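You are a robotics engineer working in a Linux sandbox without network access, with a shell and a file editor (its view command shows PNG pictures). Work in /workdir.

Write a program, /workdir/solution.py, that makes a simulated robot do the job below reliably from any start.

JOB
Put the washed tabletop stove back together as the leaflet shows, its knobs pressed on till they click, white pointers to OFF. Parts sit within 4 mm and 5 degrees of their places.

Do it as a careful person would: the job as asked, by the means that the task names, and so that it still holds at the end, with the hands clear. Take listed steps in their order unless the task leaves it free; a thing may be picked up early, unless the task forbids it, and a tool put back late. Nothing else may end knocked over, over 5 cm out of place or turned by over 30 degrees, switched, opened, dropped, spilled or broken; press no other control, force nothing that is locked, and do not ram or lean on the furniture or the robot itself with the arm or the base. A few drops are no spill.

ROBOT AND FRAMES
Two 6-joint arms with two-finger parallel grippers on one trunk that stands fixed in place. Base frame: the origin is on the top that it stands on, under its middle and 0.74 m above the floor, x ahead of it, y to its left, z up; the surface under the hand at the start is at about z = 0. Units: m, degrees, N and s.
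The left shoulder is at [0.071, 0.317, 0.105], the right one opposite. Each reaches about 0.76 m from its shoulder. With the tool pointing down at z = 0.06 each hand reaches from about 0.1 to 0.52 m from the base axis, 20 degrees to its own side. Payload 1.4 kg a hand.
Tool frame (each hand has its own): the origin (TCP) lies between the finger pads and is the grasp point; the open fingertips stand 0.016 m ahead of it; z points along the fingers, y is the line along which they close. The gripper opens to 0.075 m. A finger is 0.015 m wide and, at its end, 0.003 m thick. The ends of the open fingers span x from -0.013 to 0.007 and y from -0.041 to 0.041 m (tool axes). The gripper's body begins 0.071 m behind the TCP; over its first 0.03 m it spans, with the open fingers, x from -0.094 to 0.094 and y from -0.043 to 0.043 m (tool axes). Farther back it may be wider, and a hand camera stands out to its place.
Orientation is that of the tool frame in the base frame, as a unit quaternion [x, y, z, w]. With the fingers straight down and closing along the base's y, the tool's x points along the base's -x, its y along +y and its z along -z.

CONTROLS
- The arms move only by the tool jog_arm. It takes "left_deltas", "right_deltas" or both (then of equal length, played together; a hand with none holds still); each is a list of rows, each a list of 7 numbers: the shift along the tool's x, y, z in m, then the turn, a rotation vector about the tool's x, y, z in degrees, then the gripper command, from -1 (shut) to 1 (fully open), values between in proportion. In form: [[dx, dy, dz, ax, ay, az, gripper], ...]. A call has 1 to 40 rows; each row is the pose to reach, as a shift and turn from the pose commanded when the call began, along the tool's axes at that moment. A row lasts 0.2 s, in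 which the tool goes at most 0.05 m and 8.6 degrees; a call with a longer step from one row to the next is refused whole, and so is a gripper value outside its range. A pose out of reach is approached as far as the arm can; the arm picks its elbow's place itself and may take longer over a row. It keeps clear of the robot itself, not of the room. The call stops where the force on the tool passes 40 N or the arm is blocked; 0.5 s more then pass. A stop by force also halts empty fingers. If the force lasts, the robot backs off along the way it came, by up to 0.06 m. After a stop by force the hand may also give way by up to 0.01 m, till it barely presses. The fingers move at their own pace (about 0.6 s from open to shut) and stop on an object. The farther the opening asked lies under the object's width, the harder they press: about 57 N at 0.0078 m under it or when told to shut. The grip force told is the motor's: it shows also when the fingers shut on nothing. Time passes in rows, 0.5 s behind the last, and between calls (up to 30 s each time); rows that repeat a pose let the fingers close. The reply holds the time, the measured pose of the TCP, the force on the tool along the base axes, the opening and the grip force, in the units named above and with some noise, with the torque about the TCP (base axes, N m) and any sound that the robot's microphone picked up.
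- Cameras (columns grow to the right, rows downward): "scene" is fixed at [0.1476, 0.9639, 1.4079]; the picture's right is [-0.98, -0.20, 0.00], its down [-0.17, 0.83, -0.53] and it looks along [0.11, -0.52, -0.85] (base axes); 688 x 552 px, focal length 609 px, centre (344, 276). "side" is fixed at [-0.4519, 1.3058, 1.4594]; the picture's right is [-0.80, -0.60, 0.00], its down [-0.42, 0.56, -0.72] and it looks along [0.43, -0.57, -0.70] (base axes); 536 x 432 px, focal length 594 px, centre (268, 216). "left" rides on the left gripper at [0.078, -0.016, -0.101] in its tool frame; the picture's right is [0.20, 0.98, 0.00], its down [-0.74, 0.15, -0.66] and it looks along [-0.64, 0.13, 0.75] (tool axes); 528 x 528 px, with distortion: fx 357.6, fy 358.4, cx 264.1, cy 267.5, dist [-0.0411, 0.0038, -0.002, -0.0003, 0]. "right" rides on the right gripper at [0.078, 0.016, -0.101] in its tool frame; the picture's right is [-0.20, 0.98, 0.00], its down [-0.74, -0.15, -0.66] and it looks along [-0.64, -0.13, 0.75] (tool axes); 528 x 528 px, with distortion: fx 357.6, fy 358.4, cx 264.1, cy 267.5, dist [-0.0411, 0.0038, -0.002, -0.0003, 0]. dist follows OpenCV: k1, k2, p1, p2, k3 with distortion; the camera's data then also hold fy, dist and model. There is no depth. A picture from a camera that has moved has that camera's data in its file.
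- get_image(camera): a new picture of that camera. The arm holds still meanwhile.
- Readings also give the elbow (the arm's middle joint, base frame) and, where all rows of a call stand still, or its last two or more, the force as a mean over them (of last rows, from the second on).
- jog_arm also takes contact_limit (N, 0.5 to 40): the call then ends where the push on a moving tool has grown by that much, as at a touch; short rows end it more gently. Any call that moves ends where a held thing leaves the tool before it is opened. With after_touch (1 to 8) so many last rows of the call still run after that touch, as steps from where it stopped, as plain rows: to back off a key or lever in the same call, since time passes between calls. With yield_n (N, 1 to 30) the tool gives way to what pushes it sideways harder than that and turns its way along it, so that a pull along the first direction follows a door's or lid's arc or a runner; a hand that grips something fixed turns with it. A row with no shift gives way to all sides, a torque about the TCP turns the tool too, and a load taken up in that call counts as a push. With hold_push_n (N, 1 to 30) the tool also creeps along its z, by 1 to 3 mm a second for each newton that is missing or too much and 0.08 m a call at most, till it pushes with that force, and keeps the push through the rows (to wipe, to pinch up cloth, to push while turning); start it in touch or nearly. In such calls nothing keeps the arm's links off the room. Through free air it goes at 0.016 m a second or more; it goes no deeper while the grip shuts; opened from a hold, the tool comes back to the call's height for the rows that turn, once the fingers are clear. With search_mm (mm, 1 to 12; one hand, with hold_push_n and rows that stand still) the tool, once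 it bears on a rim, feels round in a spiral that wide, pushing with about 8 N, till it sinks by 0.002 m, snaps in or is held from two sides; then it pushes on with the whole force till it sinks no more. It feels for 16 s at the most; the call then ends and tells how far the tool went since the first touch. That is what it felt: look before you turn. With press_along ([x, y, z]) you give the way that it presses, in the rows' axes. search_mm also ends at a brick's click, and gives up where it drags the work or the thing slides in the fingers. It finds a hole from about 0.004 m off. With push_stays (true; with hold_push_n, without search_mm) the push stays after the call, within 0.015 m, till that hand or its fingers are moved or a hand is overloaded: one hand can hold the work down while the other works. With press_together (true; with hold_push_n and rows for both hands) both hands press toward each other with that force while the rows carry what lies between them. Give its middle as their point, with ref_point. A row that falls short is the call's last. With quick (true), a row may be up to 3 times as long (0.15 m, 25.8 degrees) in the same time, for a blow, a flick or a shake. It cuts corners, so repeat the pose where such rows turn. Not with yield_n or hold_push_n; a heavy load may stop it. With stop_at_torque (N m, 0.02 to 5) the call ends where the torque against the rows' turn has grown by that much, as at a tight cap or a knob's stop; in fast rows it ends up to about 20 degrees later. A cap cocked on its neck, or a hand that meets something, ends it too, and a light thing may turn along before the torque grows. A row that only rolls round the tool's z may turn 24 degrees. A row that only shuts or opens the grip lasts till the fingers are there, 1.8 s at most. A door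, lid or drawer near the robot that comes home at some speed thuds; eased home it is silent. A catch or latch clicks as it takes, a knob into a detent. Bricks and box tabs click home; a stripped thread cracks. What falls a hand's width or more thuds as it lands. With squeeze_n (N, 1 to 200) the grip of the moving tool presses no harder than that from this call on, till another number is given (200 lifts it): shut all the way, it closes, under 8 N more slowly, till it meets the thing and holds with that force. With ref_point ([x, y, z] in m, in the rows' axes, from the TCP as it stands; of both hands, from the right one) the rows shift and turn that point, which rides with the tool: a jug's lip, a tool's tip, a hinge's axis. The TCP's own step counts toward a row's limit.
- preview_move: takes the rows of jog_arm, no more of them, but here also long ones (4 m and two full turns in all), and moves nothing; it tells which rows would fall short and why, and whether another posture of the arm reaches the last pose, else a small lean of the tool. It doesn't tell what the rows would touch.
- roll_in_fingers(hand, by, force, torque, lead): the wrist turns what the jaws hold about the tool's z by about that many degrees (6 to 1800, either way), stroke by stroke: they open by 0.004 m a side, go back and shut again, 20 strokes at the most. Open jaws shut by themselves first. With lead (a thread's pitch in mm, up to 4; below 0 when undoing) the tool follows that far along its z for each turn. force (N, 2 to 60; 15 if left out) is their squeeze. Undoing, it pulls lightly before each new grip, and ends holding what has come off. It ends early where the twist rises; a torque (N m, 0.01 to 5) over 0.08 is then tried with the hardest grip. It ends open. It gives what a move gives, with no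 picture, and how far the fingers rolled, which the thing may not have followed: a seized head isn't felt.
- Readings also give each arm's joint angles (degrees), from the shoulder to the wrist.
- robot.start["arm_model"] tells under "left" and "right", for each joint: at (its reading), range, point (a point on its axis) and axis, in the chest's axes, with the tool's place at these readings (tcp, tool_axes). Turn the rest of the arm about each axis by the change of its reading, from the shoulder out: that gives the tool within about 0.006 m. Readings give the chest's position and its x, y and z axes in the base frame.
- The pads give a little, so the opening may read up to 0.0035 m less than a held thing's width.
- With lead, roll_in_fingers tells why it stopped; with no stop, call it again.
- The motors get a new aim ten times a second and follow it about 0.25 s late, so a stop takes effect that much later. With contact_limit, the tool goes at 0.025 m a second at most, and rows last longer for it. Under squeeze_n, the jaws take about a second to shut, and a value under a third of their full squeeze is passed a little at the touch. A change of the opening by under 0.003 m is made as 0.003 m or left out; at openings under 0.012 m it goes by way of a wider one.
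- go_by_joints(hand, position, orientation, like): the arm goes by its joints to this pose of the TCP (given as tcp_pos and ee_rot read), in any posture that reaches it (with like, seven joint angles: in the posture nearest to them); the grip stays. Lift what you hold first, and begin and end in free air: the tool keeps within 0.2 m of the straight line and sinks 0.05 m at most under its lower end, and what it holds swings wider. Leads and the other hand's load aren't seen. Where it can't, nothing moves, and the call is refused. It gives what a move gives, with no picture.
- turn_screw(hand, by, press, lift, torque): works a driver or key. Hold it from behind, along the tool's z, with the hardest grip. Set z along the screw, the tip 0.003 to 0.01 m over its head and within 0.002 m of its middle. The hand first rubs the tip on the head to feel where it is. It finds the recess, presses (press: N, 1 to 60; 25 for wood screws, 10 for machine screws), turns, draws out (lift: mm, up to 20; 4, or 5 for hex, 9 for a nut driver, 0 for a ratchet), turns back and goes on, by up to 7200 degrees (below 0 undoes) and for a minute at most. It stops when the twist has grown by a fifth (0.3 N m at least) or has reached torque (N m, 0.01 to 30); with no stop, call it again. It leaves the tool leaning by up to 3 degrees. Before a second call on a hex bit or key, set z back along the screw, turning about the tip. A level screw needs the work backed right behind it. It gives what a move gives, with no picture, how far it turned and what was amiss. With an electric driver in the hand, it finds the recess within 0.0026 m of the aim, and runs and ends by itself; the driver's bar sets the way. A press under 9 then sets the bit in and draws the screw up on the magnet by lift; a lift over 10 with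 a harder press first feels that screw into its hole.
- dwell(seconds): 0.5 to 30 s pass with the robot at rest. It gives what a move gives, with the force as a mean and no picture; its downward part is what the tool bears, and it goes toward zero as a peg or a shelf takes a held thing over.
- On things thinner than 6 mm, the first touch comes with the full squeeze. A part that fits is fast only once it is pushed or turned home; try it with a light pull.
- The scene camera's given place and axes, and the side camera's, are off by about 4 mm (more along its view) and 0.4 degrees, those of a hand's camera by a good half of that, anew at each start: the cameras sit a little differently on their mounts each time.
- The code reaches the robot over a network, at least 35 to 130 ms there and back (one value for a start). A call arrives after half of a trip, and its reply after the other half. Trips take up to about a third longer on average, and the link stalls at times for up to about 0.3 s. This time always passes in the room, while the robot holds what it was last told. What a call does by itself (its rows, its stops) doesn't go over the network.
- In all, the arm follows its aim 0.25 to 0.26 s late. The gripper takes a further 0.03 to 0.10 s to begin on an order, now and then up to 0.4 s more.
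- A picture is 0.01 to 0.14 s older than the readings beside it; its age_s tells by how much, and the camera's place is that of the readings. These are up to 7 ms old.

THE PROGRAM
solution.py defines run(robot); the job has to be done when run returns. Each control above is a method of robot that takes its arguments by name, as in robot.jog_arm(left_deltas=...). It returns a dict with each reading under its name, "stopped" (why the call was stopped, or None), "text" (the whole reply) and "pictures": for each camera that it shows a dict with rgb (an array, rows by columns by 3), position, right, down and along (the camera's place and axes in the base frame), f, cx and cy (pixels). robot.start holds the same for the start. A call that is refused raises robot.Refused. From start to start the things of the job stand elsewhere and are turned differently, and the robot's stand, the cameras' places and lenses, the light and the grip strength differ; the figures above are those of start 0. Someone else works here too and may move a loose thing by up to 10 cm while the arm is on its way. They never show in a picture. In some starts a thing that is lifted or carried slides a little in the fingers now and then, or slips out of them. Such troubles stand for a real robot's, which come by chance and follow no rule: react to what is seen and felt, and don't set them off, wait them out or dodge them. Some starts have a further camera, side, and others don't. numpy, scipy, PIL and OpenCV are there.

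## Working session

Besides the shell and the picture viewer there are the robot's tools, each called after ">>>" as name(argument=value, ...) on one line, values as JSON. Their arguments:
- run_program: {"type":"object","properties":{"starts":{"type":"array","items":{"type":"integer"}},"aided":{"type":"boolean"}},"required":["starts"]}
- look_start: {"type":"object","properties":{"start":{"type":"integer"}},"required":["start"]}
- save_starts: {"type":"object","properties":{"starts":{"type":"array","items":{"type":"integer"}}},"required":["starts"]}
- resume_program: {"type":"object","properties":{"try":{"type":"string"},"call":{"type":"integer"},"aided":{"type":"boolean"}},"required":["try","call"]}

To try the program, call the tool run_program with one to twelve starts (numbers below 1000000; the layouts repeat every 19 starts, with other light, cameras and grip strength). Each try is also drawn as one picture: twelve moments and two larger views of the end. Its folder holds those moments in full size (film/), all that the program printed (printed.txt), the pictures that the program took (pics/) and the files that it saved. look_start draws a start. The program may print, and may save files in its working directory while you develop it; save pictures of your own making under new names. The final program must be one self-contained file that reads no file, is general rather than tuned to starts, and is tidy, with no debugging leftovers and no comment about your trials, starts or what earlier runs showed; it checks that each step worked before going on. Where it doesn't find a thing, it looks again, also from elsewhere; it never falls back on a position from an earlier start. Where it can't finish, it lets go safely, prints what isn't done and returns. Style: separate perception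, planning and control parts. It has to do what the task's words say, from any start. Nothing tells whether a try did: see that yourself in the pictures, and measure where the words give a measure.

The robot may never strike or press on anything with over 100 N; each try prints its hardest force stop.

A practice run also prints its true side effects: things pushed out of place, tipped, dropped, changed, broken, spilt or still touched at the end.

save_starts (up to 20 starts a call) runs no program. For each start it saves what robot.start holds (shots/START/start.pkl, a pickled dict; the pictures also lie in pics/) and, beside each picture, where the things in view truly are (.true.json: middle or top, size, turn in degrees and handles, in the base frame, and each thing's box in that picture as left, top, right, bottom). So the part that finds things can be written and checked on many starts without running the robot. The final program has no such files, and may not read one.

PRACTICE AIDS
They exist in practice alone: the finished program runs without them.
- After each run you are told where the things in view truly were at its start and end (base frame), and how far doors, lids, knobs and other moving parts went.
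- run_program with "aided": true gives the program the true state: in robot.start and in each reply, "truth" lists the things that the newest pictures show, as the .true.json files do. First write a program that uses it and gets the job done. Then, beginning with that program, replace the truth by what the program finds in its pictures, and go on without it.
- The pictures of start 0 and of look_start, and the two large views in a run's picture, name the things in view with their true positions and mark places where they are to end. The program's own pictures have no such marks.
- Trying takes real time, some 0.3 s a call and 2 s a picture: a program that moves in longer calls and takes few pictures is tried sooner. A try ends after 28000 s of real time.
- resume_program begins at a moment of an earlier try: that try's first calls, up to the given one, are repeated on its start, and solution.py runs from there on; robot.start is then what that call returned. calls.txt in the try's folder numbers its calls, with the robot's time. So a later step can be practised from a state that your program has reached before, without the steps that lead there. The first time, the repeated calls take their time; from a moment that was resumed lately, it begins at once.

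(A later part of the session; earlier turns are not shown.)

```bash
cd /workdir; cat src/d_parts.py
```

```text
# ----------------------------------------------------------------------
# The loose parts
# ----------------------------------------------------------------------
# How a family looks from above: its hues, and the radii in mm that it fills and leaves free.
LOOKS = {"bowl": (("cool", "light"), [(25, 48)], [(0, 16), (59, 67)]),
         "ring": (("brass",), [(0, 22)], [(36, 44)]),
         "cover": (("cool", "dark"), [(0, 17)], [(35, 43)]),
         "support": (("cool", "dark"), [(54, 61)], [(41, 48), (68, 75)]),
         "knob": (("red",), [(0, 14)], [(26, 34)]),
         "guard": (("cool", "dark"), [], [])}
# Shiny side walls mirror the wood, so of these parts only the top keeps its hue.
TOPS = {kind: Shape([(0, kind.radius / MM, top - 0.5, top)])
        for kind, top in [(BOWL, 14)] + [(cover, 13.1) for cover in COVERS]}
TOPS[GUARD] = Shape(boxes=[(0, -4, 4, -200, 200, 67, 75)])
GAPS = {KNOB: Shape(boxes=[POINTER]), BOWL: Shape([(0, 21.3, 2.5, 3)])}
MOST_OBLIQUE = {"bowl": 76, "ring": 85, "cover": 62, "support": 72, "knob": 80}
LEAST_SCORE = {"bowl": 0.52, "ring": 0.6, "cover": 0.6, "support": 0.52, "knob": 0.6}
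FAMILIES = ("bowl", "ring", "cover", "support", "knob")
STRIPE = np.array([[x, 0, 25.2] for x in (3, 5.5, 8, 10.5, 13)]) * MM
PRONGS = np.vstack([[[r, 0, z] for r, z in ((38, 40), (44, 40), (50, 40), (56, 40), (60, 40), (60, 30), (60, 22))]
                    @ rot_z(yaw * DEG).T for yaw in (45, 135, 225, 315)]) * MM


def hues(view):
    """Maps of how brass, red, cool (unlike wood), dark and light each pixel is."""
    if view.hues is None:
        logs = np.log(cv2.GaussianBlur(view.rgb, (0, 0), 0.8) + 6)
        u, v = logs[..., 0] - logs[..., 1], logs[..., 1] - logs[..., 2]
        view.hues = {"brass": np.clip((v - 0.6 * u - 0.17) / 0.16, 0, 1),
                     "red": np.clip((u - 0.7 * v - 0.27) / 0.3, 0, 1),
                     "cool": np.clip(0.5 - u - v, 0, 0.8) * 2, "dark": -logs.mean(2) * 0.7}
        view.hues["light"] = -view.hues["dark"]
        red = view.hues["red"]
        holes = cv2.morphologyEx(red, cv2.MORPH_CLOSE, np.ones((13, 13))) - red
        view.hues["stripe"] = cv2.GaussianBlur(holes * np.exp(logs[..., 1]) / 100, (0, 0), 2.5)
    return view.hues


def hue_at(view, hue, points):
    return view.lens.lookup(hues(view)[hue], view.project(points))


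def plan_view(view, height, cell):
    """A grid of points at a height round the camera, and which of them the view shows steeply enough."""
    x, y = np.meshgrid(*(np.arange(-0.48, 0.48, cell) + middle for middle in view.eye[:2]), indexing="ij")
    points = np.stack([x, y, 0 * x + height], -1)
    valid = view.shows(points, 1) & (-unit(points - view.eye)[..., 2] > np.cos(68 * DEG))
    return points, valid.astype(np.float32)


def peaks_of(score, points, least):
    peaks = (score > least) & (score == cv2.dilate(score, np.ones((11, 11))))
    return points[peaks][np.argsort(-score[peaks])]


def seeds(view, family, level, covers):
    """Places on a level where the picture has a patch of the family's hue and size."""
    cell = 0.003
    names, filled, free = LOOKS[family]
    points, valid = plan_view(view, level + 0.009, cell)
    pixels = view.project(points)
    radius = np.hypot(*np.mgrid[-25:26, -25:26]) * cell / MM
    kernels = [sum((a <= radius) & (radius <= b) for a, b in zones).astype(np.float32) for zones in (filled, free)]
    shares = [cv2.filter2D(valid, -1, kernel / kernel.sum()) for kernel in kernels]
    score = 0
    for name in names:
        patch = view.sample(hues(view)[name], pixels) * valid
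        inside, outside = (cv2.filter2D(patch, -1, kernel / kernel.sum()) / np.maximum(share, 0.1)
                           for kernel, share in zip(kernels, shares))
        score = np.maximum(score, (inside - outside) * (shares[0] > 0.55) * (shares[1] > 0.35))
    places = peaks_of(score, points, 0.25)
    return places[view.unhidden(places, covers)][:10] - 0.009 * UP


def rim_seeds(view, kind, level):
    """Places on a level where the picture has a round edge of a part's size, whatever its hue."""
    cell, rim = 0.002, kind.shape.tubes[:, 1].max()
    points, valid = plan_view(view, level + 0.012, cell)
    along, across = np.gradient(view.sample(view.rgb, view.project(points)).mean(2))
    slope = along + 1j * across
    field = slope ** 2 / (abs(slope) ** 2 + 16) * valid
    u, v = np.mgrid[-36:37, -36:37] * cell
    kernel = np.exp(2j * np.arctan2(v, u)) * (abs(np.hypot(u, v) - rim) < 0.002 + 0.05 * rim)
    score = sum(cv2.filter2D(part(field), -1, part(kernel) / abs(kernel).sum()) for part in (np.real, np.imag))
    return peaks_of(score, points, 0.08)[:8] - 0.012 * UP


def edge_step(view, kind, frame):
    return max(0.002, min(kind.radius / 16, 0.0035), norm(frame[:3, 3] - view.eye) / 110)


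def match_outline(view, kind, frame, width, covers):
    """Measurement rows for the places near a part's outline where its hue ends."""
    step = edge_step(view, kind, frame)
    points, outwards = visible_edges(view, TOPS.get(kind, kind.shape), frame, 1.3 * step, covers, True)
    if kind in GAPS:
        inner, away = visible_edges(view, GAPS[kind], frame, 0.6 * step, covers, True)
        points, outwards = np.vstack([points, inner]), np.vstack([outwards, -away])
    if not len(points):
        return np.zeros((0, 8))
    drop = 0
    for name in LOOKS[kind.family][0]:
        values, steps = profiles(view, points, outwards, np.ceil(2 * width) + 3, hues(view)[name])
        drop = drop + np.maximum(values[:, :-4] - values[:, 4:], 0)
    offsets, heights = best_peak(drop + 1e-4, steps[2:-2], width)
    return np.c_[points, view.slopes(points, outwards), offsets, np.clip((heights - 0.04) / 0.12, 0, 1)]


def match_part(view, kind, frame, width, covers):
    return match_edges(view, *visible_edges(view, kind.shape, frame, edge_step(view, kind, frame), covers), width)


def fit(match, view, kind, frame, spread, widths, covers=(), start=None):
    """A part's pose that fits the picture, within a spread of the given pose."""
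    return adjust(lambda trial, width: match(view, kind, trial, width, covers),
                  frame, frame @ shift(z=kind.height / 2), spread, widths, start)[0]


def confirmed(found, slack):
    """The share of the measured edges that lie where they should."""
    return (found[:, 7] * np.exp(-0.5 * (found[:, 6] / slack) ** 2)).sum() / (len(found) + 3)


def agreement(match, view, kind, frame, covers=(), slack=0.9):
    return confirmed(match(view, kind, frame, slack, covers), slack)


def share_in_view(view, kind, frame, covers=()):
    points = apply(frame, outline(kind))
    return (view.shows(points) & view.unhidden(points, covers)).mean()


def has_hue(view, kind, frame):
    points = apply(frame, kind.face)
    points = points[view.shows(points, 1)]
    if not len(points):
        return False
    brass, red, cool = (hue_at(view, name, points).mean() for name in ("brass", "red", "cool"))
    if kind.family in ("ring", "knob"):
        return (brass if kind.family == "ring" else red) > 0.6
    around = hue_at(view, "cool", apply(frame, kind.face * [1.8, 1.8, 1])).mean()
    return brass < 0.3 and red < 0.3 and cool > max(0.45, around - 0.25 if kind.family == "cover" else 0)


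def best_turn(view, kind, frame):
    """The pose turned about its axis to where a support's prongs or a knob's stripe are seen."""
    if not kind.turns:
        return frame
    trials = frame @ pose(rot_z(np.linspace(0, 2 * np.pi / kind.turns, 36, False)))
    if kind is KNOB:
        return trials[hue_at(view, "stripe", apply(trials, STRIPE)).sum(1).argmax()]
    points = apply(trials, PRONGS)
    likeness = hue_at(view, "dark", points) - hues(view)["dark"].min() + hue_at(view, "cool", points)
    seen = view.shows(points, 0)
    return trials[np.where(seen, likeness, np.median(likeness)).sum(1).argmax()]


def upright(frame, level):
    return pose(rot_z(yaw_of(frame)), (frame[0, 3], frame[1, 3], level))


def slide_to(view, kind, frame, level):
    """The pose moved along the line of sight until its underside is on a level."""
    ray = apply(frame, UP * kind.height / 2) - view.eye
    return shift(*(ray * (level - frame[2, 3]) / ray[2])) @ frame


def rated(view, kind, frame, covers):
    """A part at a pose, with how well edges, outline and hue bear it out."""
    edges = agreement(match_part, view, kind, frame, covers)
    border = agreement(match_outline, view, kind, frame, covers, 1.5)
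    return Thing(kind, frame, np.sqrt(edges * border) * has_hue(view, kind, frame), norm(frame[:3, 3] - view.eye))


def fit_lying(view, kind, frame, covers):
    """A part that lies flat near the given pose."""
    spread = [0.01, 0.01, 0.005, DEG / 2, DEG / 2, 0.3]
    trial = fit(match_outline, view, kind, best_turn(view, kind, frame), spread, (7, 4), covers)
    trial = best_turn(view, kind, shift(z=frame[2, 3] - trial[2, 3]) @ trial)
    rough = fit(match_outline, view, kind, trial, spread, (4, 2), covers)
    if agreement(match_outline, view, kind, rough, covers, 2.5) < 0.35:
        return Thing(kind, rough)
    starts = [rough] + [slide_to(view, kind, rough, frame[2, 3] + dz) for dz in (0.003, -0.007)
                        if kind in (KNOB, BOWL) and abs(rough[2, 3] - frame[2, 3] - dz) > 0.003]
    fits = [fit(match_part, view, kind, start, spread, (2, 1.2, 1, 1), covers) for start in starts]
    return max((rated(view, kind, trial, covers) for trial in fits), key=lambda thing: thing.score)


def leaning(kind, frame, heading, lean):
    """A pose tilted about the part's middle towards a compass direction."""
    middle = shift(z=kind.height / 2)
    return frame @ middle @ pose(rot_z(heading) @ rot_y(lean) @ rot_z(-heading)) @ inv(middle)


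def fit_leaning(view, kind, frame, covers):
    """A part that lies tilted over an edge, near the given pose."""
    lean = min(0.45, 0.01 / kind.radius)
    spread = [0.008, 0.008, 0.004, lean / 2, lean / 2, 0.3]
    trials = []
    for heading in np.arange(0, 360, 60 if kind is KNOB else 120) * DEG:
        trial = leaning(kind, frame, heading, lean)
        for widths in ((5, 3), (3, 2)):
            trial = fit(match_outline, view, kind, best_turn(view, kind, trial), spread, widths, covers)
        trials.append(rated(view, kind, fit(match_part, view, kind, trial, spread, (2.5, 1.5, 1), covers), covers))
    return max(trials, key=lambda thing: thing.score)


def well_seen(view, thing, covers):
    family = thing.kind.family
    facing = unit(view.eye - thing.middle) @ thing.frame[:3, 2] > np.cos(MOST_OBLIQUE[family] * DEG)
    return (facing and thing.score > LEAST_SCORE[family]
            and share_in_view(view, thing.kind, thing.frame, covers) > 0.6)


def identify(view, family, place, covers):
    """The part of a family that best explains the picture at a place, or None."""
    kinds, level = [kind for kind in KINDS if kind.family == family], place[2]
    flat = [fit_lying(view, kind, shift(*place), covers) for kind in kinds]
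    best = max(flat, key=lambda thing: thing.score - 3 * abs(thing.frame[2, 3] - level))
    if 0.15 < best.score < 0.78 and family != "cover":
        for thing in sorted(flat, key=lambda thing: -thing.score)[:2]:
            start = upright(slide_to(view, thing.kind, thing.frame, level), level)
            tilted = fit_leaning(view, thing.kind, start, covers)
            steepest = min(0.75, 0.016 / thing.kind.radius)
            if tilted.score > best.score + 0.04 and 5 * DEG < tilt_of(tilted.frame) < steepest:
                best = tilted
    on_level = abs(best.frame[2, 3] - level) < 0.006 + 0.05 * norm(view.eye - place)
    return best if on_level and well_seen(view, best, covers) else None


def track(view, kind, frame, spread, covers, doubt):
    """A part near an expected pose, up to doubt pixels away; its score is the share of edges found."""
    widths = [width for width in (12, 8, 5, 3) if width <= doubt] + [2, 1.2, 1, 1]
    level = np.minimum(spread, [np.inf] * 3 + [0.01] * 2 + [np.inf])
    starts = [(frame, widths), (fit(match_part, view, kind, frame, level, widths[-6:-2], covers), widths[-3:]),
              (fit(match_outline, view, kind, frame, spread, widths[:-2], covers), widths[-4:])]
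    fits = [fit(match_part, view, kind, frame, spread, tail, covers, start) for start, tail in starts]
    seen = [Thing(kind, trial, agreement(match_part, view, kind, trial, covers, 1.1),
                  norm(trial[:3, 3] - view.eye)) for trial in fits]
    return max(seen, key=lambda thing: thing.score - 0.5 * tilt_of(inv(frame) @ thing.frame))


def fit_fallen(view, kind, frame, covers):
    """A part near a pose that may lie higher or lower than that, and lean on something."""
    lean = min(0.45, 0.014 / kind.radius)
    spread = [0.01] * 3 + [lean / 2] * 2 + [0.3]
    starts = [frame] + [leaning(kind, frame, heading * DEG, lean) for heading in range(0, 360, 72)]
    trials = [track(view, kind, best_turn(view, kind, start), spread, covers, 12) for start in starts]
    trials.sort(key=lambda thing: -thing.score)
    trials += [track(view, kind, best_turn(view, kind, thing.frame), spread, covers, 5) for thing in trials[:2]]
    best = max(trials, key=lambda thing: thing.score - 0.1 * tilt_of(thing.frame))
    best.score *= has_hue(view, kind, best.frame)
    return best


def track_held(view, kind, tool, hold):
    """A part in the fingers, where it may have slid along the pads or turned between them."""
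    spread = [0.001] * 3 + [0.01] * 3 if kind is GUARD else [0.002] * 3 + [0.04] * 3
    seen = track(view, kind, tool @ hold, spread, [], 8)
    if seen.score < 0.55:
        tips = shift(z=0.01)
        turns = [rot_y(turn * DEG) for turn in range(-40, 41, 8)] + [rot_x(turn * DEG) for turn in (-22, -12, 12, 22)]
        slides = [shift(z=-drop) @ tool @ tips @ pose(turn) @ inv(tips) @ hold
                  for drop in (0, 0.005, 0.01) for turn in turns]
        slides.sort(key=lambda frame: -agreement(match_part, view, kind, frame, [], 3))
        for frame in slides[:6]:
            slid = track(view, kind, frame, spread, [], 8)
            seen = slid if slid.score > seen.score + 0.05 else seen
    return seen


def rests_at(seen, target):
    """Whether a part that has been seen lies at a pose, as far as a picture can tell."""
    off = inv(target) @ seen.frame
    if seen.kind is GUARD:
        ends = np.array([[0, -0.19, 0], [0, 0.19, 0]])
        return seen.score > 0.45 and (abs(apply(off, ends) - ends) < [0.0045, 0.005, 0.006]).all()
    turned = abs(yaw_of(off)) > 4.5 * DEG and seen.kind.turns
    return (seen.score > 0.45 and norm(off[:2, 3]) < 0.0045 and abs(off[2, 3]) < HOME
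            and tilt_of(off) < 4.5 * DEG and not turned)


def sight_seat(view, kind, seat, covers):
    """A seat's pose as a view shows what the part goes onto there; None if that isn't there."""
    shape, place = kind.guide
    middle = (seat @ place)[:3, 3]
    covers = [body for body in covers if body[0] is not shape or norm(body[1][:3, 3] - middle) > 0.02]

    def measure(frame, width):
        return match_edges(view, *visible_edges(view, shape, frame @ place, 0.0015, covers), width)

    seen, _ = adjust(measure, seat, seat, [0.002, 0.002, 0.0008] + [0.002] * 3, (5, 3, 2, 1.2, 1, 1))
    return seen if confirmed(measure(seen, 1.1), 1.1) > 0.35 else None


def track_guard(views, frame, spread, covers, slide=0.0):
    """The guard near an expected pose, or up to slide along its length, from several views at once."""
    def measure(trial, width):
        return np.vstack([match_part(view, GUARD, trial, width, covers) for view in views])

    def fitted(expected, *searches):
        fits = [adjust(measure, expected, expected @ shift(z=GUARD.height), spread, widths)[0] for widths in searches]
        return max(fits, key=lambda trial: confirmed(measure(trial, 1.1), 1.1))

    def support(trial):
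        found = measure(trial, 1.5)
        return (confirmed(found, 1.5) - 0.35) * (len(found) + 3)

    seen = fitted(frame, (12, 8, 5, 3, 2, 1.2, 1), (5, 3, 2, 1.2, 1))
    if slide:
        seen = max((seen @ shift(y=y) for y in np.arange(-slide, slide, 0.002)), key=support)
        seen = fitted(seen, (2, 1.2, 1, 1))
    return Thing(GUARD, seen, confirmed(measure(seen, 1.1), 1.1))


def guard_at_rest(views, seat, covers):
    """The guard as it was let go: home in its clips, or else with an end on a clip or beside it."""
    def with_end(side, across, height):
        pivot = shift(y=-side * GUARD.radius)
        turn = rot_z(-side * across / (2 * GUARD.radius)) @ rot_x(side * height / (2 * GUARD.radius))
        return seat @ pivot @ pose(turn) @ inv(pivot)

    home = track_guard(views, seat, [0.001, 0.002, 0.001, 0.003, 0.03, 0.004], covers)
    amiss = [track_guard(views, with_end(side, across, height), [0.003, 0.002, 0.001, 0.004, 0.03, 0.015], covers)
             for side in (1, -1) for across, height in ((0, GUARD.lead), (-0.01, 0), (0.01, 0))]
    return max([home] + amiss, key=lambda seen: seen.score + 0.04 * (seen is home))


def overlap(a, b):
    if GUARD in (a.kind, b.kind):
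        return a.kind is b.kind
    return norm(a.middle - b.middle) < 0.8 * (a.kind.radius + b.kind.radius)


def merit(thing):
    """How much a sighting counts against others of the same place."""
    return thing.score - max(thing.range - 0.25, 0) + 3 * thing.kind.radius + 0.25 * thing.kind.is_wide


def mistakable(view, thing, other):
    """Whether a part seen in a view may really be the other one, nearer or farther along the line of sight."""
    similar = thing.kind.family == other.kind.family or (thing.kind.is_wide and other.kind.is_wide)
    return similar and norm(np.cross(unit(thing.middle - view.eye), other.middle - view.eye)) < 0.4 * other.kind.radius


def find_parts(view, level, covers):
    """All round parts that a view shows at about a level."""
    fits = [identify(view, family, place, covers) for family in FAMILIES
            for place in seeds(view, family, level, covers)]
    found = []
    for thing in sorted(filter(None, fits), key=merit, reverse=True):
        if not any(overlap(thing, other) for other in found):
            found.append(thing)
    return found


def find_guard(views, level):
    """Rough pose of the guard standing on a level: a long grey bar at the height of its trim."""
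    cell = 0.002
    x, y = np.meshgrid(np.arange(0, 0.75, cell), np.arange(-0.9, 0.9, cell), indexing="ij")
    points = np.stack([x, y, 0 * x + level + GUARD.height - 0.002], -1)
    total, count = 0, 0
    for view in views:
        shown = (view.shows(points) & (norm(points - view.eye) < 0.5)).astype(np.float32)
        patch = view.sample(hues(view)["cool"] + 0.5 * hues(view)["dark"], view.project(points))
        ridge = np.clip(cv2.morphologyEx(patch, cv2.MORPH_TOPHAT, np.ones((9, 9))), 0, 0.4)
        total, count = total + ridge * shown, count + shown
    evidence = total / (count + 0.3)
    u, v = np.mgrid[-110:111, -110:111] * cell
    best = 0.05, None
    for yaw in np.arange(0, 180, 1.5) * DEG:
        across, along = abs(u * np.cos(yaw) + v * np.sin(yaw)), abs(v * np.cos(yaw) - u * np.sin(yaw))
        bar = (across < 0.004) & (along < 0.2)
        beside = (across < 0.014) & (along < 0.215) & ((across > 0.007) | (along > 0.203))
        score = cv2.filter2D(evidence, -1, (bar / bar.sum() - beside / beside.sum()).astype(np.float32))
        index = np.unravel_index(score.argmax(), score.shape)
        if score[index] > best[0]:
            best = score[index], pose(rot_z(yaw), (x[index], y[index], level))
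    return best[1]
```

```bash
cd /workdir; cat src/e_motion.py src/f_grasps.py
```

```text
# ======================================================================
# Planning
# ======================================================================
@functools.lru_cache(None)
def hand_spheres(side, opening):
    """Centres in the tool frame and radii that cover fingers, housing and camera."""
    fingers = np.vstack([finger_points(opening, sign, 5) for sign in (1, -1)])
    housing = [[x, y, -0.088] for x in np.linspace(-0.08, -0.008, 4) for y in (-0.03, 0, 0.03)]
    camera = [[x, y - 0.016 * side, z] for y in (-0.014, 0.014)
              for x, z in ((0.087, -0.09), (0.104, -0.111), (0.067, -0.108), (0.04, -0.115))]
    radii = np.r_[np.clip(-0.12 * fingers[:, 2], 0, None), [0.02] * len(housing), [0.005] * len(camera)]
    return np.vstack([fingers, housing, camera]), radii


def link_spheres(side, q):
    """Centres and radii that cover the arm from the elbow to the back of the hand."""
    tool, points, axes = chain(side, q)
    elbow, pitch, swivel = (points[..., k, :] for k in (2, 3, 4))
    links = [(elbow, pitch, 6), (swivel - 0.07 * axes[..., 4, :], swivel, 2),
             (swivel, tool[..., :3, 3] + tool[..., :3, :3] @ [-0.044, 0, -0.11], 2)]
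    centres = [a + (b - a) * k / n for a, b, n in links for k in range(n + 1)]
    return np.stack(centres, -2), np.full(len(centres), 0.042)


def arm_points(side, q):
    """Points spread over a whole arm."""
    tool, joints, _ = chain(side, q)
    return np.vstack([np.linspace(joints[0], joints[2], 4), link_spheres(side, q)[0],
                      apply(tool, hand_spheres(side, FULL_OPENING)[0][::12])])


def segment_distance(points, a, b):
    along, offset = (b - a)[:, None], points - a[:, None]
    share = np.clip((offset * along).sum(-1) / (along * along).sum(-1), 0, 1)
    return norm(offset - share[..., None] * along)


class Space:
    """The room that one arm has: floor, fixed and loose bodies, the other arm and its own links."""

    def __init__(self, model, bodies, other_arm, floor, tried=()):
        self.model, self.bodies, self.other_arm, self.floor = model, bodies, other_arm, floor
        self.tried = tried      # tool poses that have led to setbacks

    def gaps(self, points, radii, far=0.04):
        """Distance of each sphere from the nearest body, up to far."""
        gaps = np.full(points.shape[:-1], far) + radii
        low, high = points.min((0, 1)) - 0.09, points.max((0, 1)) + 0.09
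        for shape, frame in self.bodies:
            if norm(frame[:3, 3] - np.clip(frame[:3, 3], low, high)) < shape.reach:
                near = ((points - frame[:3, 3]) ** 2).sum(-1) < (shape.reach + far + radii) ** 2
                gaps[near] = np.minimum(gaps[near], shape.distance(apply(inv(frame), points[near])))
        return gaps - radii

    def distances(self, q, opening, load=None):
        """For each posture, how near arm, hand and load (points in the tool frame) come to
        any body, and the height of their lowest point."""
        q = np.atleast_2d(q)
        points, radii = hand_spheres(self.model.side, round(opening, 3))
        if load is not None:
            points, radii = np.vstack([points, load]), np.r_[radii, np.zeros(len(load))]
        points = apply(self.model.tool(q), points)
        joints = chain(self.model.side, q)[1]
        own = (segment_distance(points, joints[:, 1], joints[:, 2]) - radii).min(1) - 0.04
        if load is not None:
            own = np.minimum(own, segment_distance(points[:, -len(load):], joints[:, 2], joints[:, 3]).min(1) - 0.04)
        links, link_radii = link_spheres(self.model.side, q)
        coarse = np.concatenate([points[:, ::12], links], 1)
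        apart = norm(coarse[:, :, None] - self.other_arm).min((1, 2)) - 0.1
        points, radii = np.concatenate([points, links], 1), np.r_[radii, link_radii]
        return np.minimum.reduce([self.gaps(points, radii).min(1), apart, own]), (points[..., 2] - radii).min(1)

    def clearance(self, q, opening, load=None):
        gap, lowest = self.distances(q, opening, load)
        return np.minimum(gap, lowest - self.floor)

    def route(self, start, goal, opening, load=None):
        """Postures from start to goal that keep as clear of everything as can be, or None."""
        ramp = 0.25 * np.linspace(0, 1, 33)
        ends = self.distances([start, goal], opening, load)
        wanted = [np.minimum(most, np.minimum(first + ramp, last + ramp[::-1]))
                  for most, (first, last) in zip((0.025, self.floor + 0.025), ends)]
        best = np.inf, None
        for path in detours(start, goal):
            if (joint_room(path).min() < min(0, joint_room(path[[0, -1]]).min()) - DEG
                    or path[:, 2].min() < min(start[2], goal[2], 55 * DEG) - DEG):
                continue
            gap, lowest = self.distances(path, opening, load)
            short = (max((wanted[0] - gap).max(), 0.5 * (wanted[1] - lowest).max())
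                     + 10 * max((np.minimum(wanted[0], 0) - gap).max(), 0))
            detour = (abs(np.diff(path, axis=0)).sum(0) - abs(goal - start)).max()
            best = min(best, (short + 0.005 * detour, path), key=lambda option: option[0])
            if short < 0.003:
                break
        return best[1]


def detours(start, goal):
    """Paths between two postures: straight in the joints, then arched, then bent more and more at random."""
    even = np.linspace(0, 1, 33)[:, None]
    share = even - 0.7 * np.sin(2 * np.pi * even) / (2 * np.pi)
    plateau = np.sin(np.pi / 2 * np.clip(np.minimum(share, 1 - share) / 0.3, 0, 1))

    def bent(arch, dwell, bulge=0.0):
        across = np.clip((share - dwell) / (1 - 2 * dwell), 0, 1)
        path = start + (goal - start) * across + bulge * np.sin(np.pi * across)
        rise = arch * DEG * plateau[:, 0]
        path[:, 1] -= rise
        path[:, 3] += np.clip(JOINT_HIGH[3] - 2 * DEG - path[:, 3], -90, rise)
        return path

    for arch, dwell in ((0, 0), (3, 0), (6, 0), (6, 0.2), (12, 0), (12, 0.2), (20, 0), (20, 0.25), (32, 0.25)):
        yield bent(arch, dwell)
    dice = np.random.default_rng(0)
    for size in np.linspace(0.3, 1.3, 160):
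        turret, fold, swivel, roll = dice.normal(0, [15, 20, 10, 25]) * DEG * size
        yield bent(dice.uniform(0, 30) * size, dice.uniform(0.05, 0.3),
                   np.array([turret, -fold, fold, 0, swivel, roll]))


def parking(space):
    """A folded posture, turned as far away from the other arm as there is room for."""
    q = np.array([[heading * space.model.side, -8, 94, 78, 0, 0] for heading in range(75, 0, -10)]) * DEG
    return q[np.argmax(np.minimum(space.clearance(q, FULL_OPENING), 0.04))]


def viewpoints(model, target, distances):
    """Postures from which the hand's camera has the target in the free part of its picture."""
    heading = np.arctan2(*(target - arm_base(model.side))[1::-1])
    yaw, lean, distance = (grid.ravel() for grid in np.meshgrid(
        heading + np.arange(-90, 91, 18) * DEG, np.arange(-30, 51, 8) * DEG, distances))
    rot = tool_rotation(yaw, lean)
    ray = rot @ model.mount[:3, :3] @ unit(np.array([0, -0.42, 1]))
    q, room = model.joints(pose(rot, target - ray * distance[:, None] - rot @ model.mount[:3, 3]))
    return q[room > 4 * DEG]


def overviews(model):
    """Postures that hold the camera high over the arm's whole working area."""
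    heading, reach, height, lean, turn = (grid.ravel() for grid in np.meshgrid(
        np.arange(-100, 101, 12.5) * DEG, [0.16, 0.24, 0.32, 0.4, 0.48], [0.13, 0.19, 0.25],
        np.arange(-20, 41, 10) * DEG, np.array([-70, 0, 70]) * DEG))
    place = np.c_[reach * np.cos(heading), reach * np.sin(heading), height] + arm_base(model.side) * [1, 1, 0]
    q, room = model.joints(pose(tool_rotation(heading + turn, lean), place))
    return q[room > 4 * DEG]


def coverage(model, lens, q, points, margin, farthest):
    """For each posture, which points its picture would show well enough."""
    camera = model.tool(q) @ model.mount
    rays = points - camera[:, None, :3, 3]
    steep = -unit(rays)[..., 2] > np.cos(60 * DEG)
    return lens.shows(apply(inv(camera), points), margin) & steep & (norm(rays) < farthest)


def first_clear(space, q, costs, opening, least=0.02):
    """The cheapest of the postures that keeps its distance from everything, or None."""
    order = np.argsort(costs)[:np.isfinite(costs).sum()]
    for k in range(0, len(order), 20):
        batch = order[k:k + 20]
        clear = space.clearance(q[batch], opening) > least
        if clear.any():
            return q[batch[clear.argmax()]]
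    return None


REGRIP_COST, SLANT_COST = 2.0, 2.5
LEANS = np.array([-35, -24, -12, 0, 8, 16, 24, 30, 35, 40, 45, 52, 60, 68])
# How far, in degrees, the jaws may be askew to a part and still right it as they close.
SLANTS = {"bowl": 12, "ring": 9, "cover": 4, "support": 15, "guard": 0, "knob": 18}


def pinch(place, heading, lean, tip, band):
    """The tool's pose with its lowest point at the height tip, and its pads round place within a band of heights."""
    rot = tool_rotation(heading * DEG, lean * DEG)
    pad = np.array([[x, 0, z] for z in np.linspace(0.016, -0.02, 37) for x in np.arange(
        FINGER_FRONT, np.interp(-z, -FINGER[:, 0], FINGER[:, 1]), -MM)]) @ rot.T
    lift = tip * MM - pad[:, 2].min()
    touching = pad[(band[0] * MM <= pad[:, 2] + lift) & (pad[:, 2] + lift <= band[1] * MM)]
    return pose(rot, np.r_[np.array(place) * MM - touching[:, :2].mean(0), lift])


@functools.lru_cache(None)
def grips(kind):
    """The ways to hold a part: tool poses in its frame, widths between the pads, and costs."""
    across, prong = 2 * kind.radius / MM, 51 * np.sqrt(0.5)
    holds = {  # place, heading, height of the fingertips, band of heights that is gripped, width, cost
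        "bowl": [((0, y), 0, 5.5, (5.5, 14), 2, 0) for y in (-51, 51)],
        "ring": [((0, 0), 0, tip, (tip, 17), across, cost) for tip, cost in ((4.5, 0), (8, 0.7))],
        "cover": [((0, 0), 0, 4.5, (6, 13.1), across, 0)],
        "support": [((prong, prong), heading, 28, (34, 44.5), 5.2, 0) for heading in (45, 225)],
        "guard": [((0, y), 90, tip, (67, 75), 8, abs(y) / 30 + cost)
                  for y in (-60, -30, 0, 30) for tip, cost in ((40, 0), (49, 0.3), (58, 1))],
        "knob": [((0, 0), heading, 12, (12, 25), 10.8, 0) for heading in (0, 180)]
                + [((0, 0), heading, 3, (3, 8.9), across, 2) for heading in range(0, 360, 20)],
    }[kind.family]
    rows = [(pinch(place, heading, lean, tip, band), width * MM, cost)
            for place, heading, tip, band, width, cost in holds for lean in LEANS]
    tools, widths, costs = (np.array(column) for column in zip(*rows))
    centres, radii = (np.concatenate(both) for both in zip(*(hand_spheres(side, 0.0) for side in SIDE.values())))
    body = centres[:, 2] < -0.06
    gaps = (kind.shape.distance(apply(tools, centres[body])) - radii[body]).min(1)
    return tools, widths, np.where(gaps > 0.004, costs, np.inf)


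def alike(kind, frame):
    """All poses in which a part is as good as in the given one."""
    return frame @ pose(rot_z(np.linspace(0, 2 * np.pi, kind.turns or 36, False)))


def open_for(width):
    return min(width + 0.022, FULL_OPENING)


def hover_height(kind):
    return max(kind.lead, 0.014) + 0.026


def tool_costs(space, tools, opening, hover, floor, caution=1.0):
    """How awkward each tool pose is to come down to from a height; inf if it can't be done."""
    (high, room_above), (low, room) = space.model.joints(shift(z=hover) @ tools), space.model.joints(tools)
    room = np.minimum(room, room_above)
    usable = room > 3 * DEG * caution
    costs = np.full(len(tools), np.inf)
    if usable.any():
        high, low = high[usable], low[usable]
        gap, lowest = space.distances(np.vstack([low, (low + high) / 2, high]), opening)
        gap, lowest = gap.reshape(3, -1).min(0), lowest[:len(low)]
        lean = np.arccos(np.clip(-tools[usable, 2, 2], -1, 1))
        cost = ((lean / (28 * DEG)) ** 2 + np.clip(1.5 - room[usable] / (7 * DEG), 0, None) ** 2
                + np.clip(1.5 - low[:, 2] / (30 * DEG), 0, None) * 2 + np.clip(2 - gap / 0.006, 0, None) ** 2
                + (low[:, 4] / (45 * DEG)) ** 2 + (low[:, 5] / (150 * DEG)) ** 2)
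        costs[usable] = np.where((gap > 0.002 * caution) & (lowest > floor + 0.001), cost, np.inf)
    for tried in space.tried:
        apart = norm((tools - tried)[:, :3, 3]) / 0.08 + norm((tools - tried)[:, :3, :3].reshape(-1, 9)) / 0.6
        costs += 2 * np.clip(1 - apart / 2, 0, None)
    return costs


def slanted(holds, widths, slant):
    """Grips with the hand tipped sideways about its fingertips, and raised to keep the lower one clear."""
    closing, tips = holds[:, :3, 1], apply(holds, [[0, 0, 0.014]])[:, 0]
    turn = pose(Rotation.from_rotvec(np.cross(closing, UP) * slant).as_matrix())
    rise = np.clip((widths / 2 + 0.011) * abs(np.sin(slant)) - 0.0025, 0, None)
    return pose(pos=tips + np.outer(rise, UP)) @ turn @ pose(pos=-tips) @ holds


def grip_costs(space, kind, frame, slant=0.0):
    """For each of a part's grips: the cost of using it at a pose, the tool's pose, and the part's in the tool.

    slant is in units of what the part tolerates.
    """
    holds, widths, _ = grips(kind)
    turned = alike(kind, frame)
    tools = turned[:, None] @ slanted(holds, widths, slant * SLANTS[kind.family] * DEG)
    floor = max(apply(frame, outline(kind))[:, 2].min(), frame[2, 3] - 0.002)
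    hover = hover_height(kind) + (0.008 if kind is GUARD else 0)
    costs = np.empty(tools.shape[:2])
    for width in np.unique(widths):
        some = tools[:, widths == width]
        costs[:, widths == width] = tool_costs(space, some.reshape(-1, 4, 4), open_for(width),
                                               hover, floor).reshape(some.shape[:2])
    best = costs.argmin(0)
    return (costs.min(0) + SLANT_COST * abs(slant) ** 1.5, tools[best, np.arange(len(holds))],
            inv(turned[best] @ holds) @ frame)


def tipping_cost(degrees):
    """The price of setting a part down on one edge, from where it rocks flat."""
    return np.where(abs(degrees) <= 30, (degrees / 15) ** 2, np.inf)


def tipped(kind, place, hold):
    """Poses in which a held part may be let go at a free place, level or on one edge, and their costs."""
    closing = unit(hold[1, :3] * [1, 1, 0])
    angles = np.array([0] if kind is GUARD else [0, -10, 10, -20, 20, -30, 30])
    vectors = np.vstack([np.outer(angles, closing), np.outer(angles[1:5], np.cross(closing, UP))])
    turns = pose(Rotation.from_rotvec(vectors * DEG).as_matrix())
    turns[:, 2, 3] = -apply(turns, outline(kind))[..., 2].min(1)
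    spins = np.arange(0, 360, {KNOB: 360, GUARD: 180}.get(kind, 10)) * DEG
    poses = place @ pose(rot_z(spins))[:, None] @ turns
    return poses.reshape(-1, 4, 4), np.tile(tipping_cost(norm(vectors)), len(poses))


@dataclasses.dataclass
class Transfer:
    """One arm takes a part with a grip and sets it down: on a seat, or where it can be gripped anew."""
    cost: float
    arm: str
    tool: np.ndarray
    hold: np.ndarray        # the part's pose in the tool frame once the pads have lined it up
    width: float
    target: np.ndarray
    guided: bool            # whether the part goes over a guide there
    final: bool


def plan_transfer(spaces, thing, seat, stops, arms=tuple(SIDE)):
    """The first leg of the easiest way to bring a part to a seat, with one stop if that helps.

    Each stop is a pose, and whether the part has to go over a guide there.
    """
    kind = thing.kind
    _, widths, own = grips(kind)
    picks = [(name, *grip_costs(spaces[name], kind, thing.frame)) for name in arms]
    for slant in (1, 1.7, 2.4) if SLANTS[kind.family] else ():
        if min((pick[1] + own).min() for pick in picks) > SLANT_COST * slant ** 1.5 + 1:
            picks += [(name, *grip_costs(spaces[name], kind, thing.frame, way * slant))
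                      for name in arms for way in (-1, 1)]
    finals = {name: 1.5 * grip_costs(space, kind, seat)[0] for name, space in spaces.items()}

    def leg(places, extra, target, guided, final):
        for name, costs, tools, holds in picks:
            costs = costs + own + places[name]
            k = costs.argmin()
            yield Transfer(costs[k] + extra, name, tools[k], holds[k], widths[k], target, guided, final)

    best = min(leg(finals, 0, seat, True, True), key=lambda plan: plan.cost)
    least = min((pick[1] + own).min() for pick in picks) + min(costs.min() for costs in finals.values())
    for stop, guided in stops if best.cost > least + REGRIP_COST else ():
        there = {name: grip_costs(space, kind, stop)[0] for name, space in spaces.items()}
        onward = REGRIP_COST + min((there[name] + own + finals[name]).min() for name in spaces)
        if not guided:
            there = {name: (costs.reshape(-1, 1, len(LEANS)) + tipping_cost(LEANS[:, None] - LEANS)).min(2).ravel()
                     for name, costs in there.items()}
        best = min(best, *leg({name: 0.6 * costs for name, costs in there.items()}, onward, stop, guided, False),
                   key=lambda plan: plan.cost)
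    return best if np.isfinite(best.cost) else None


def board_spots(things):
    """Places that are known to be on a board: where parts lie flat on it, and halfway between those."""
    flat = [thing.frame[:3, 3] for thing in things if thing.kind is not GUARD
            and tilt_of(thing.frame) < 3 * DEG and abs(thing.frame[2, 3] - BOARD_HEIGHT) < 0.005]
    return [(a + b) / 2 for k, a in enumerate(flat) for b in flat[k:] if norm(a - b) < 0.4]


def free_spots(spots, kind, things):
    """For each arm, the two handiest of the spots where a part would lie clear of the things."""
    def is_free(spot):
        return all(thing.kind.shape.distance(apply(inv(thing.frame), [spot + 0.005 * UP]))[0]
                   > kind.radius + (0.035 if thing.kind is GUARD else 0.012)
                   and (thing.kind is GUARD or norm(spot - thing.middle) > thing.kind.radius) for thing in things)

    free = list(filter(is_free, spots))
    return [shift(*spot) for side in SIDE.values()
            for spot in sorted(free, key=lambda spot: abs(norm((spot - arm_base(side))[:2]) - 0.36))[:2]]


def descent(start, gate, end):
    """Heights for the rows of a straight way down, and the number of the row at the gate."""
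    gate = min(gate, start - 0.012)
    above = np.linspace(start, gate, 8)
    return np.r_[above, np.linspace(gate, end, int((gate - end) / 0.003) + 2)[1:]], len(above) - 1


# Marks for the guard, in mm: each end across its slot, shift towards the first end, each end's height.
# One end after the other zigzags down onto its clip, so that it drops into the slot as it brushes over it.
ZIGZAG = np.outer((-1) ** np.arange(16), [1, 1, 0, 0, 0])
FIRST_END_IN = np.vstack([np.linspace([0, 0, -6, 42, 56], [0, 0, -6, 19, 36], 16) + 3.3 * ZIGZAG,
                          [[0, 0, -5, 13, 35], [0, 0, 3, 13, 35]]])
SECOND_END_IN = np.vstack([np.linspace([0, 0, 4, 14, 34], [0, 0, 5, 11, 15], 14) + 2.8 * ZIGZAG[:14],
                           [[0, 0, 3, 4, 7], [0, 0, 1, -3, -3]]])


def guard_poses(seat, first, marks):
    """Poses of the guard over its seat; first is the side (1 or -1) of the end that goes ahead."""
    across_first, across_second, along, height_first, height_second = marks.T * MM
    slope = first / (2 * GUARD.radius)
    turn = rot_z(slope * (across_second - across_first)) @ rot_x(slope * (height_first - height_second))
    place = np.c_[(across_first + across_second) / 2, first * along, (height_first + height_second) / 2]
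    return seat @ pose(turn, place)


def guard_ends(seat, first, frame):
    """The lower corners of the guard, first end first, in the frame of its seat."""
    return apply(inv(seat) @ frame, np.outer([first, -first], [0, GUARD.radius, 0]))


def centred(hold, planned):
    """A part's pose in the tool frame once the pads have lined it up as planned along their closing axis."""
    turn = Rotation.align_vectors([[0, 1, 0]], [hold[:3, :3] @ planned[1, :3]])[0].as_matrix()
    tips = shift(z=0.012)
    hold = tips @ pose(turn) @ inv(tips) @ hold
    return shift(y=planned[1, 3] - hold[1, 3]) @ hold


def settled(seen, before):
    """A newly seen pose, level if it is nearly so, and not spun about the axis of a round part."""
    frame = seen.frame
    if tilt_of(frame) < 3 * DEG and seen.kind is not GUARD:
        middle = shift(z=seen.kind.height / 2)
        frame = pose(rot_z(yaw_of(frame)), (frame @ middle)[:3, 3]) @ inv(middle)
    return frame if seen.kind.turns else frame @ pose(rot_z(yaw_of(inv(frame) @ before)))
```

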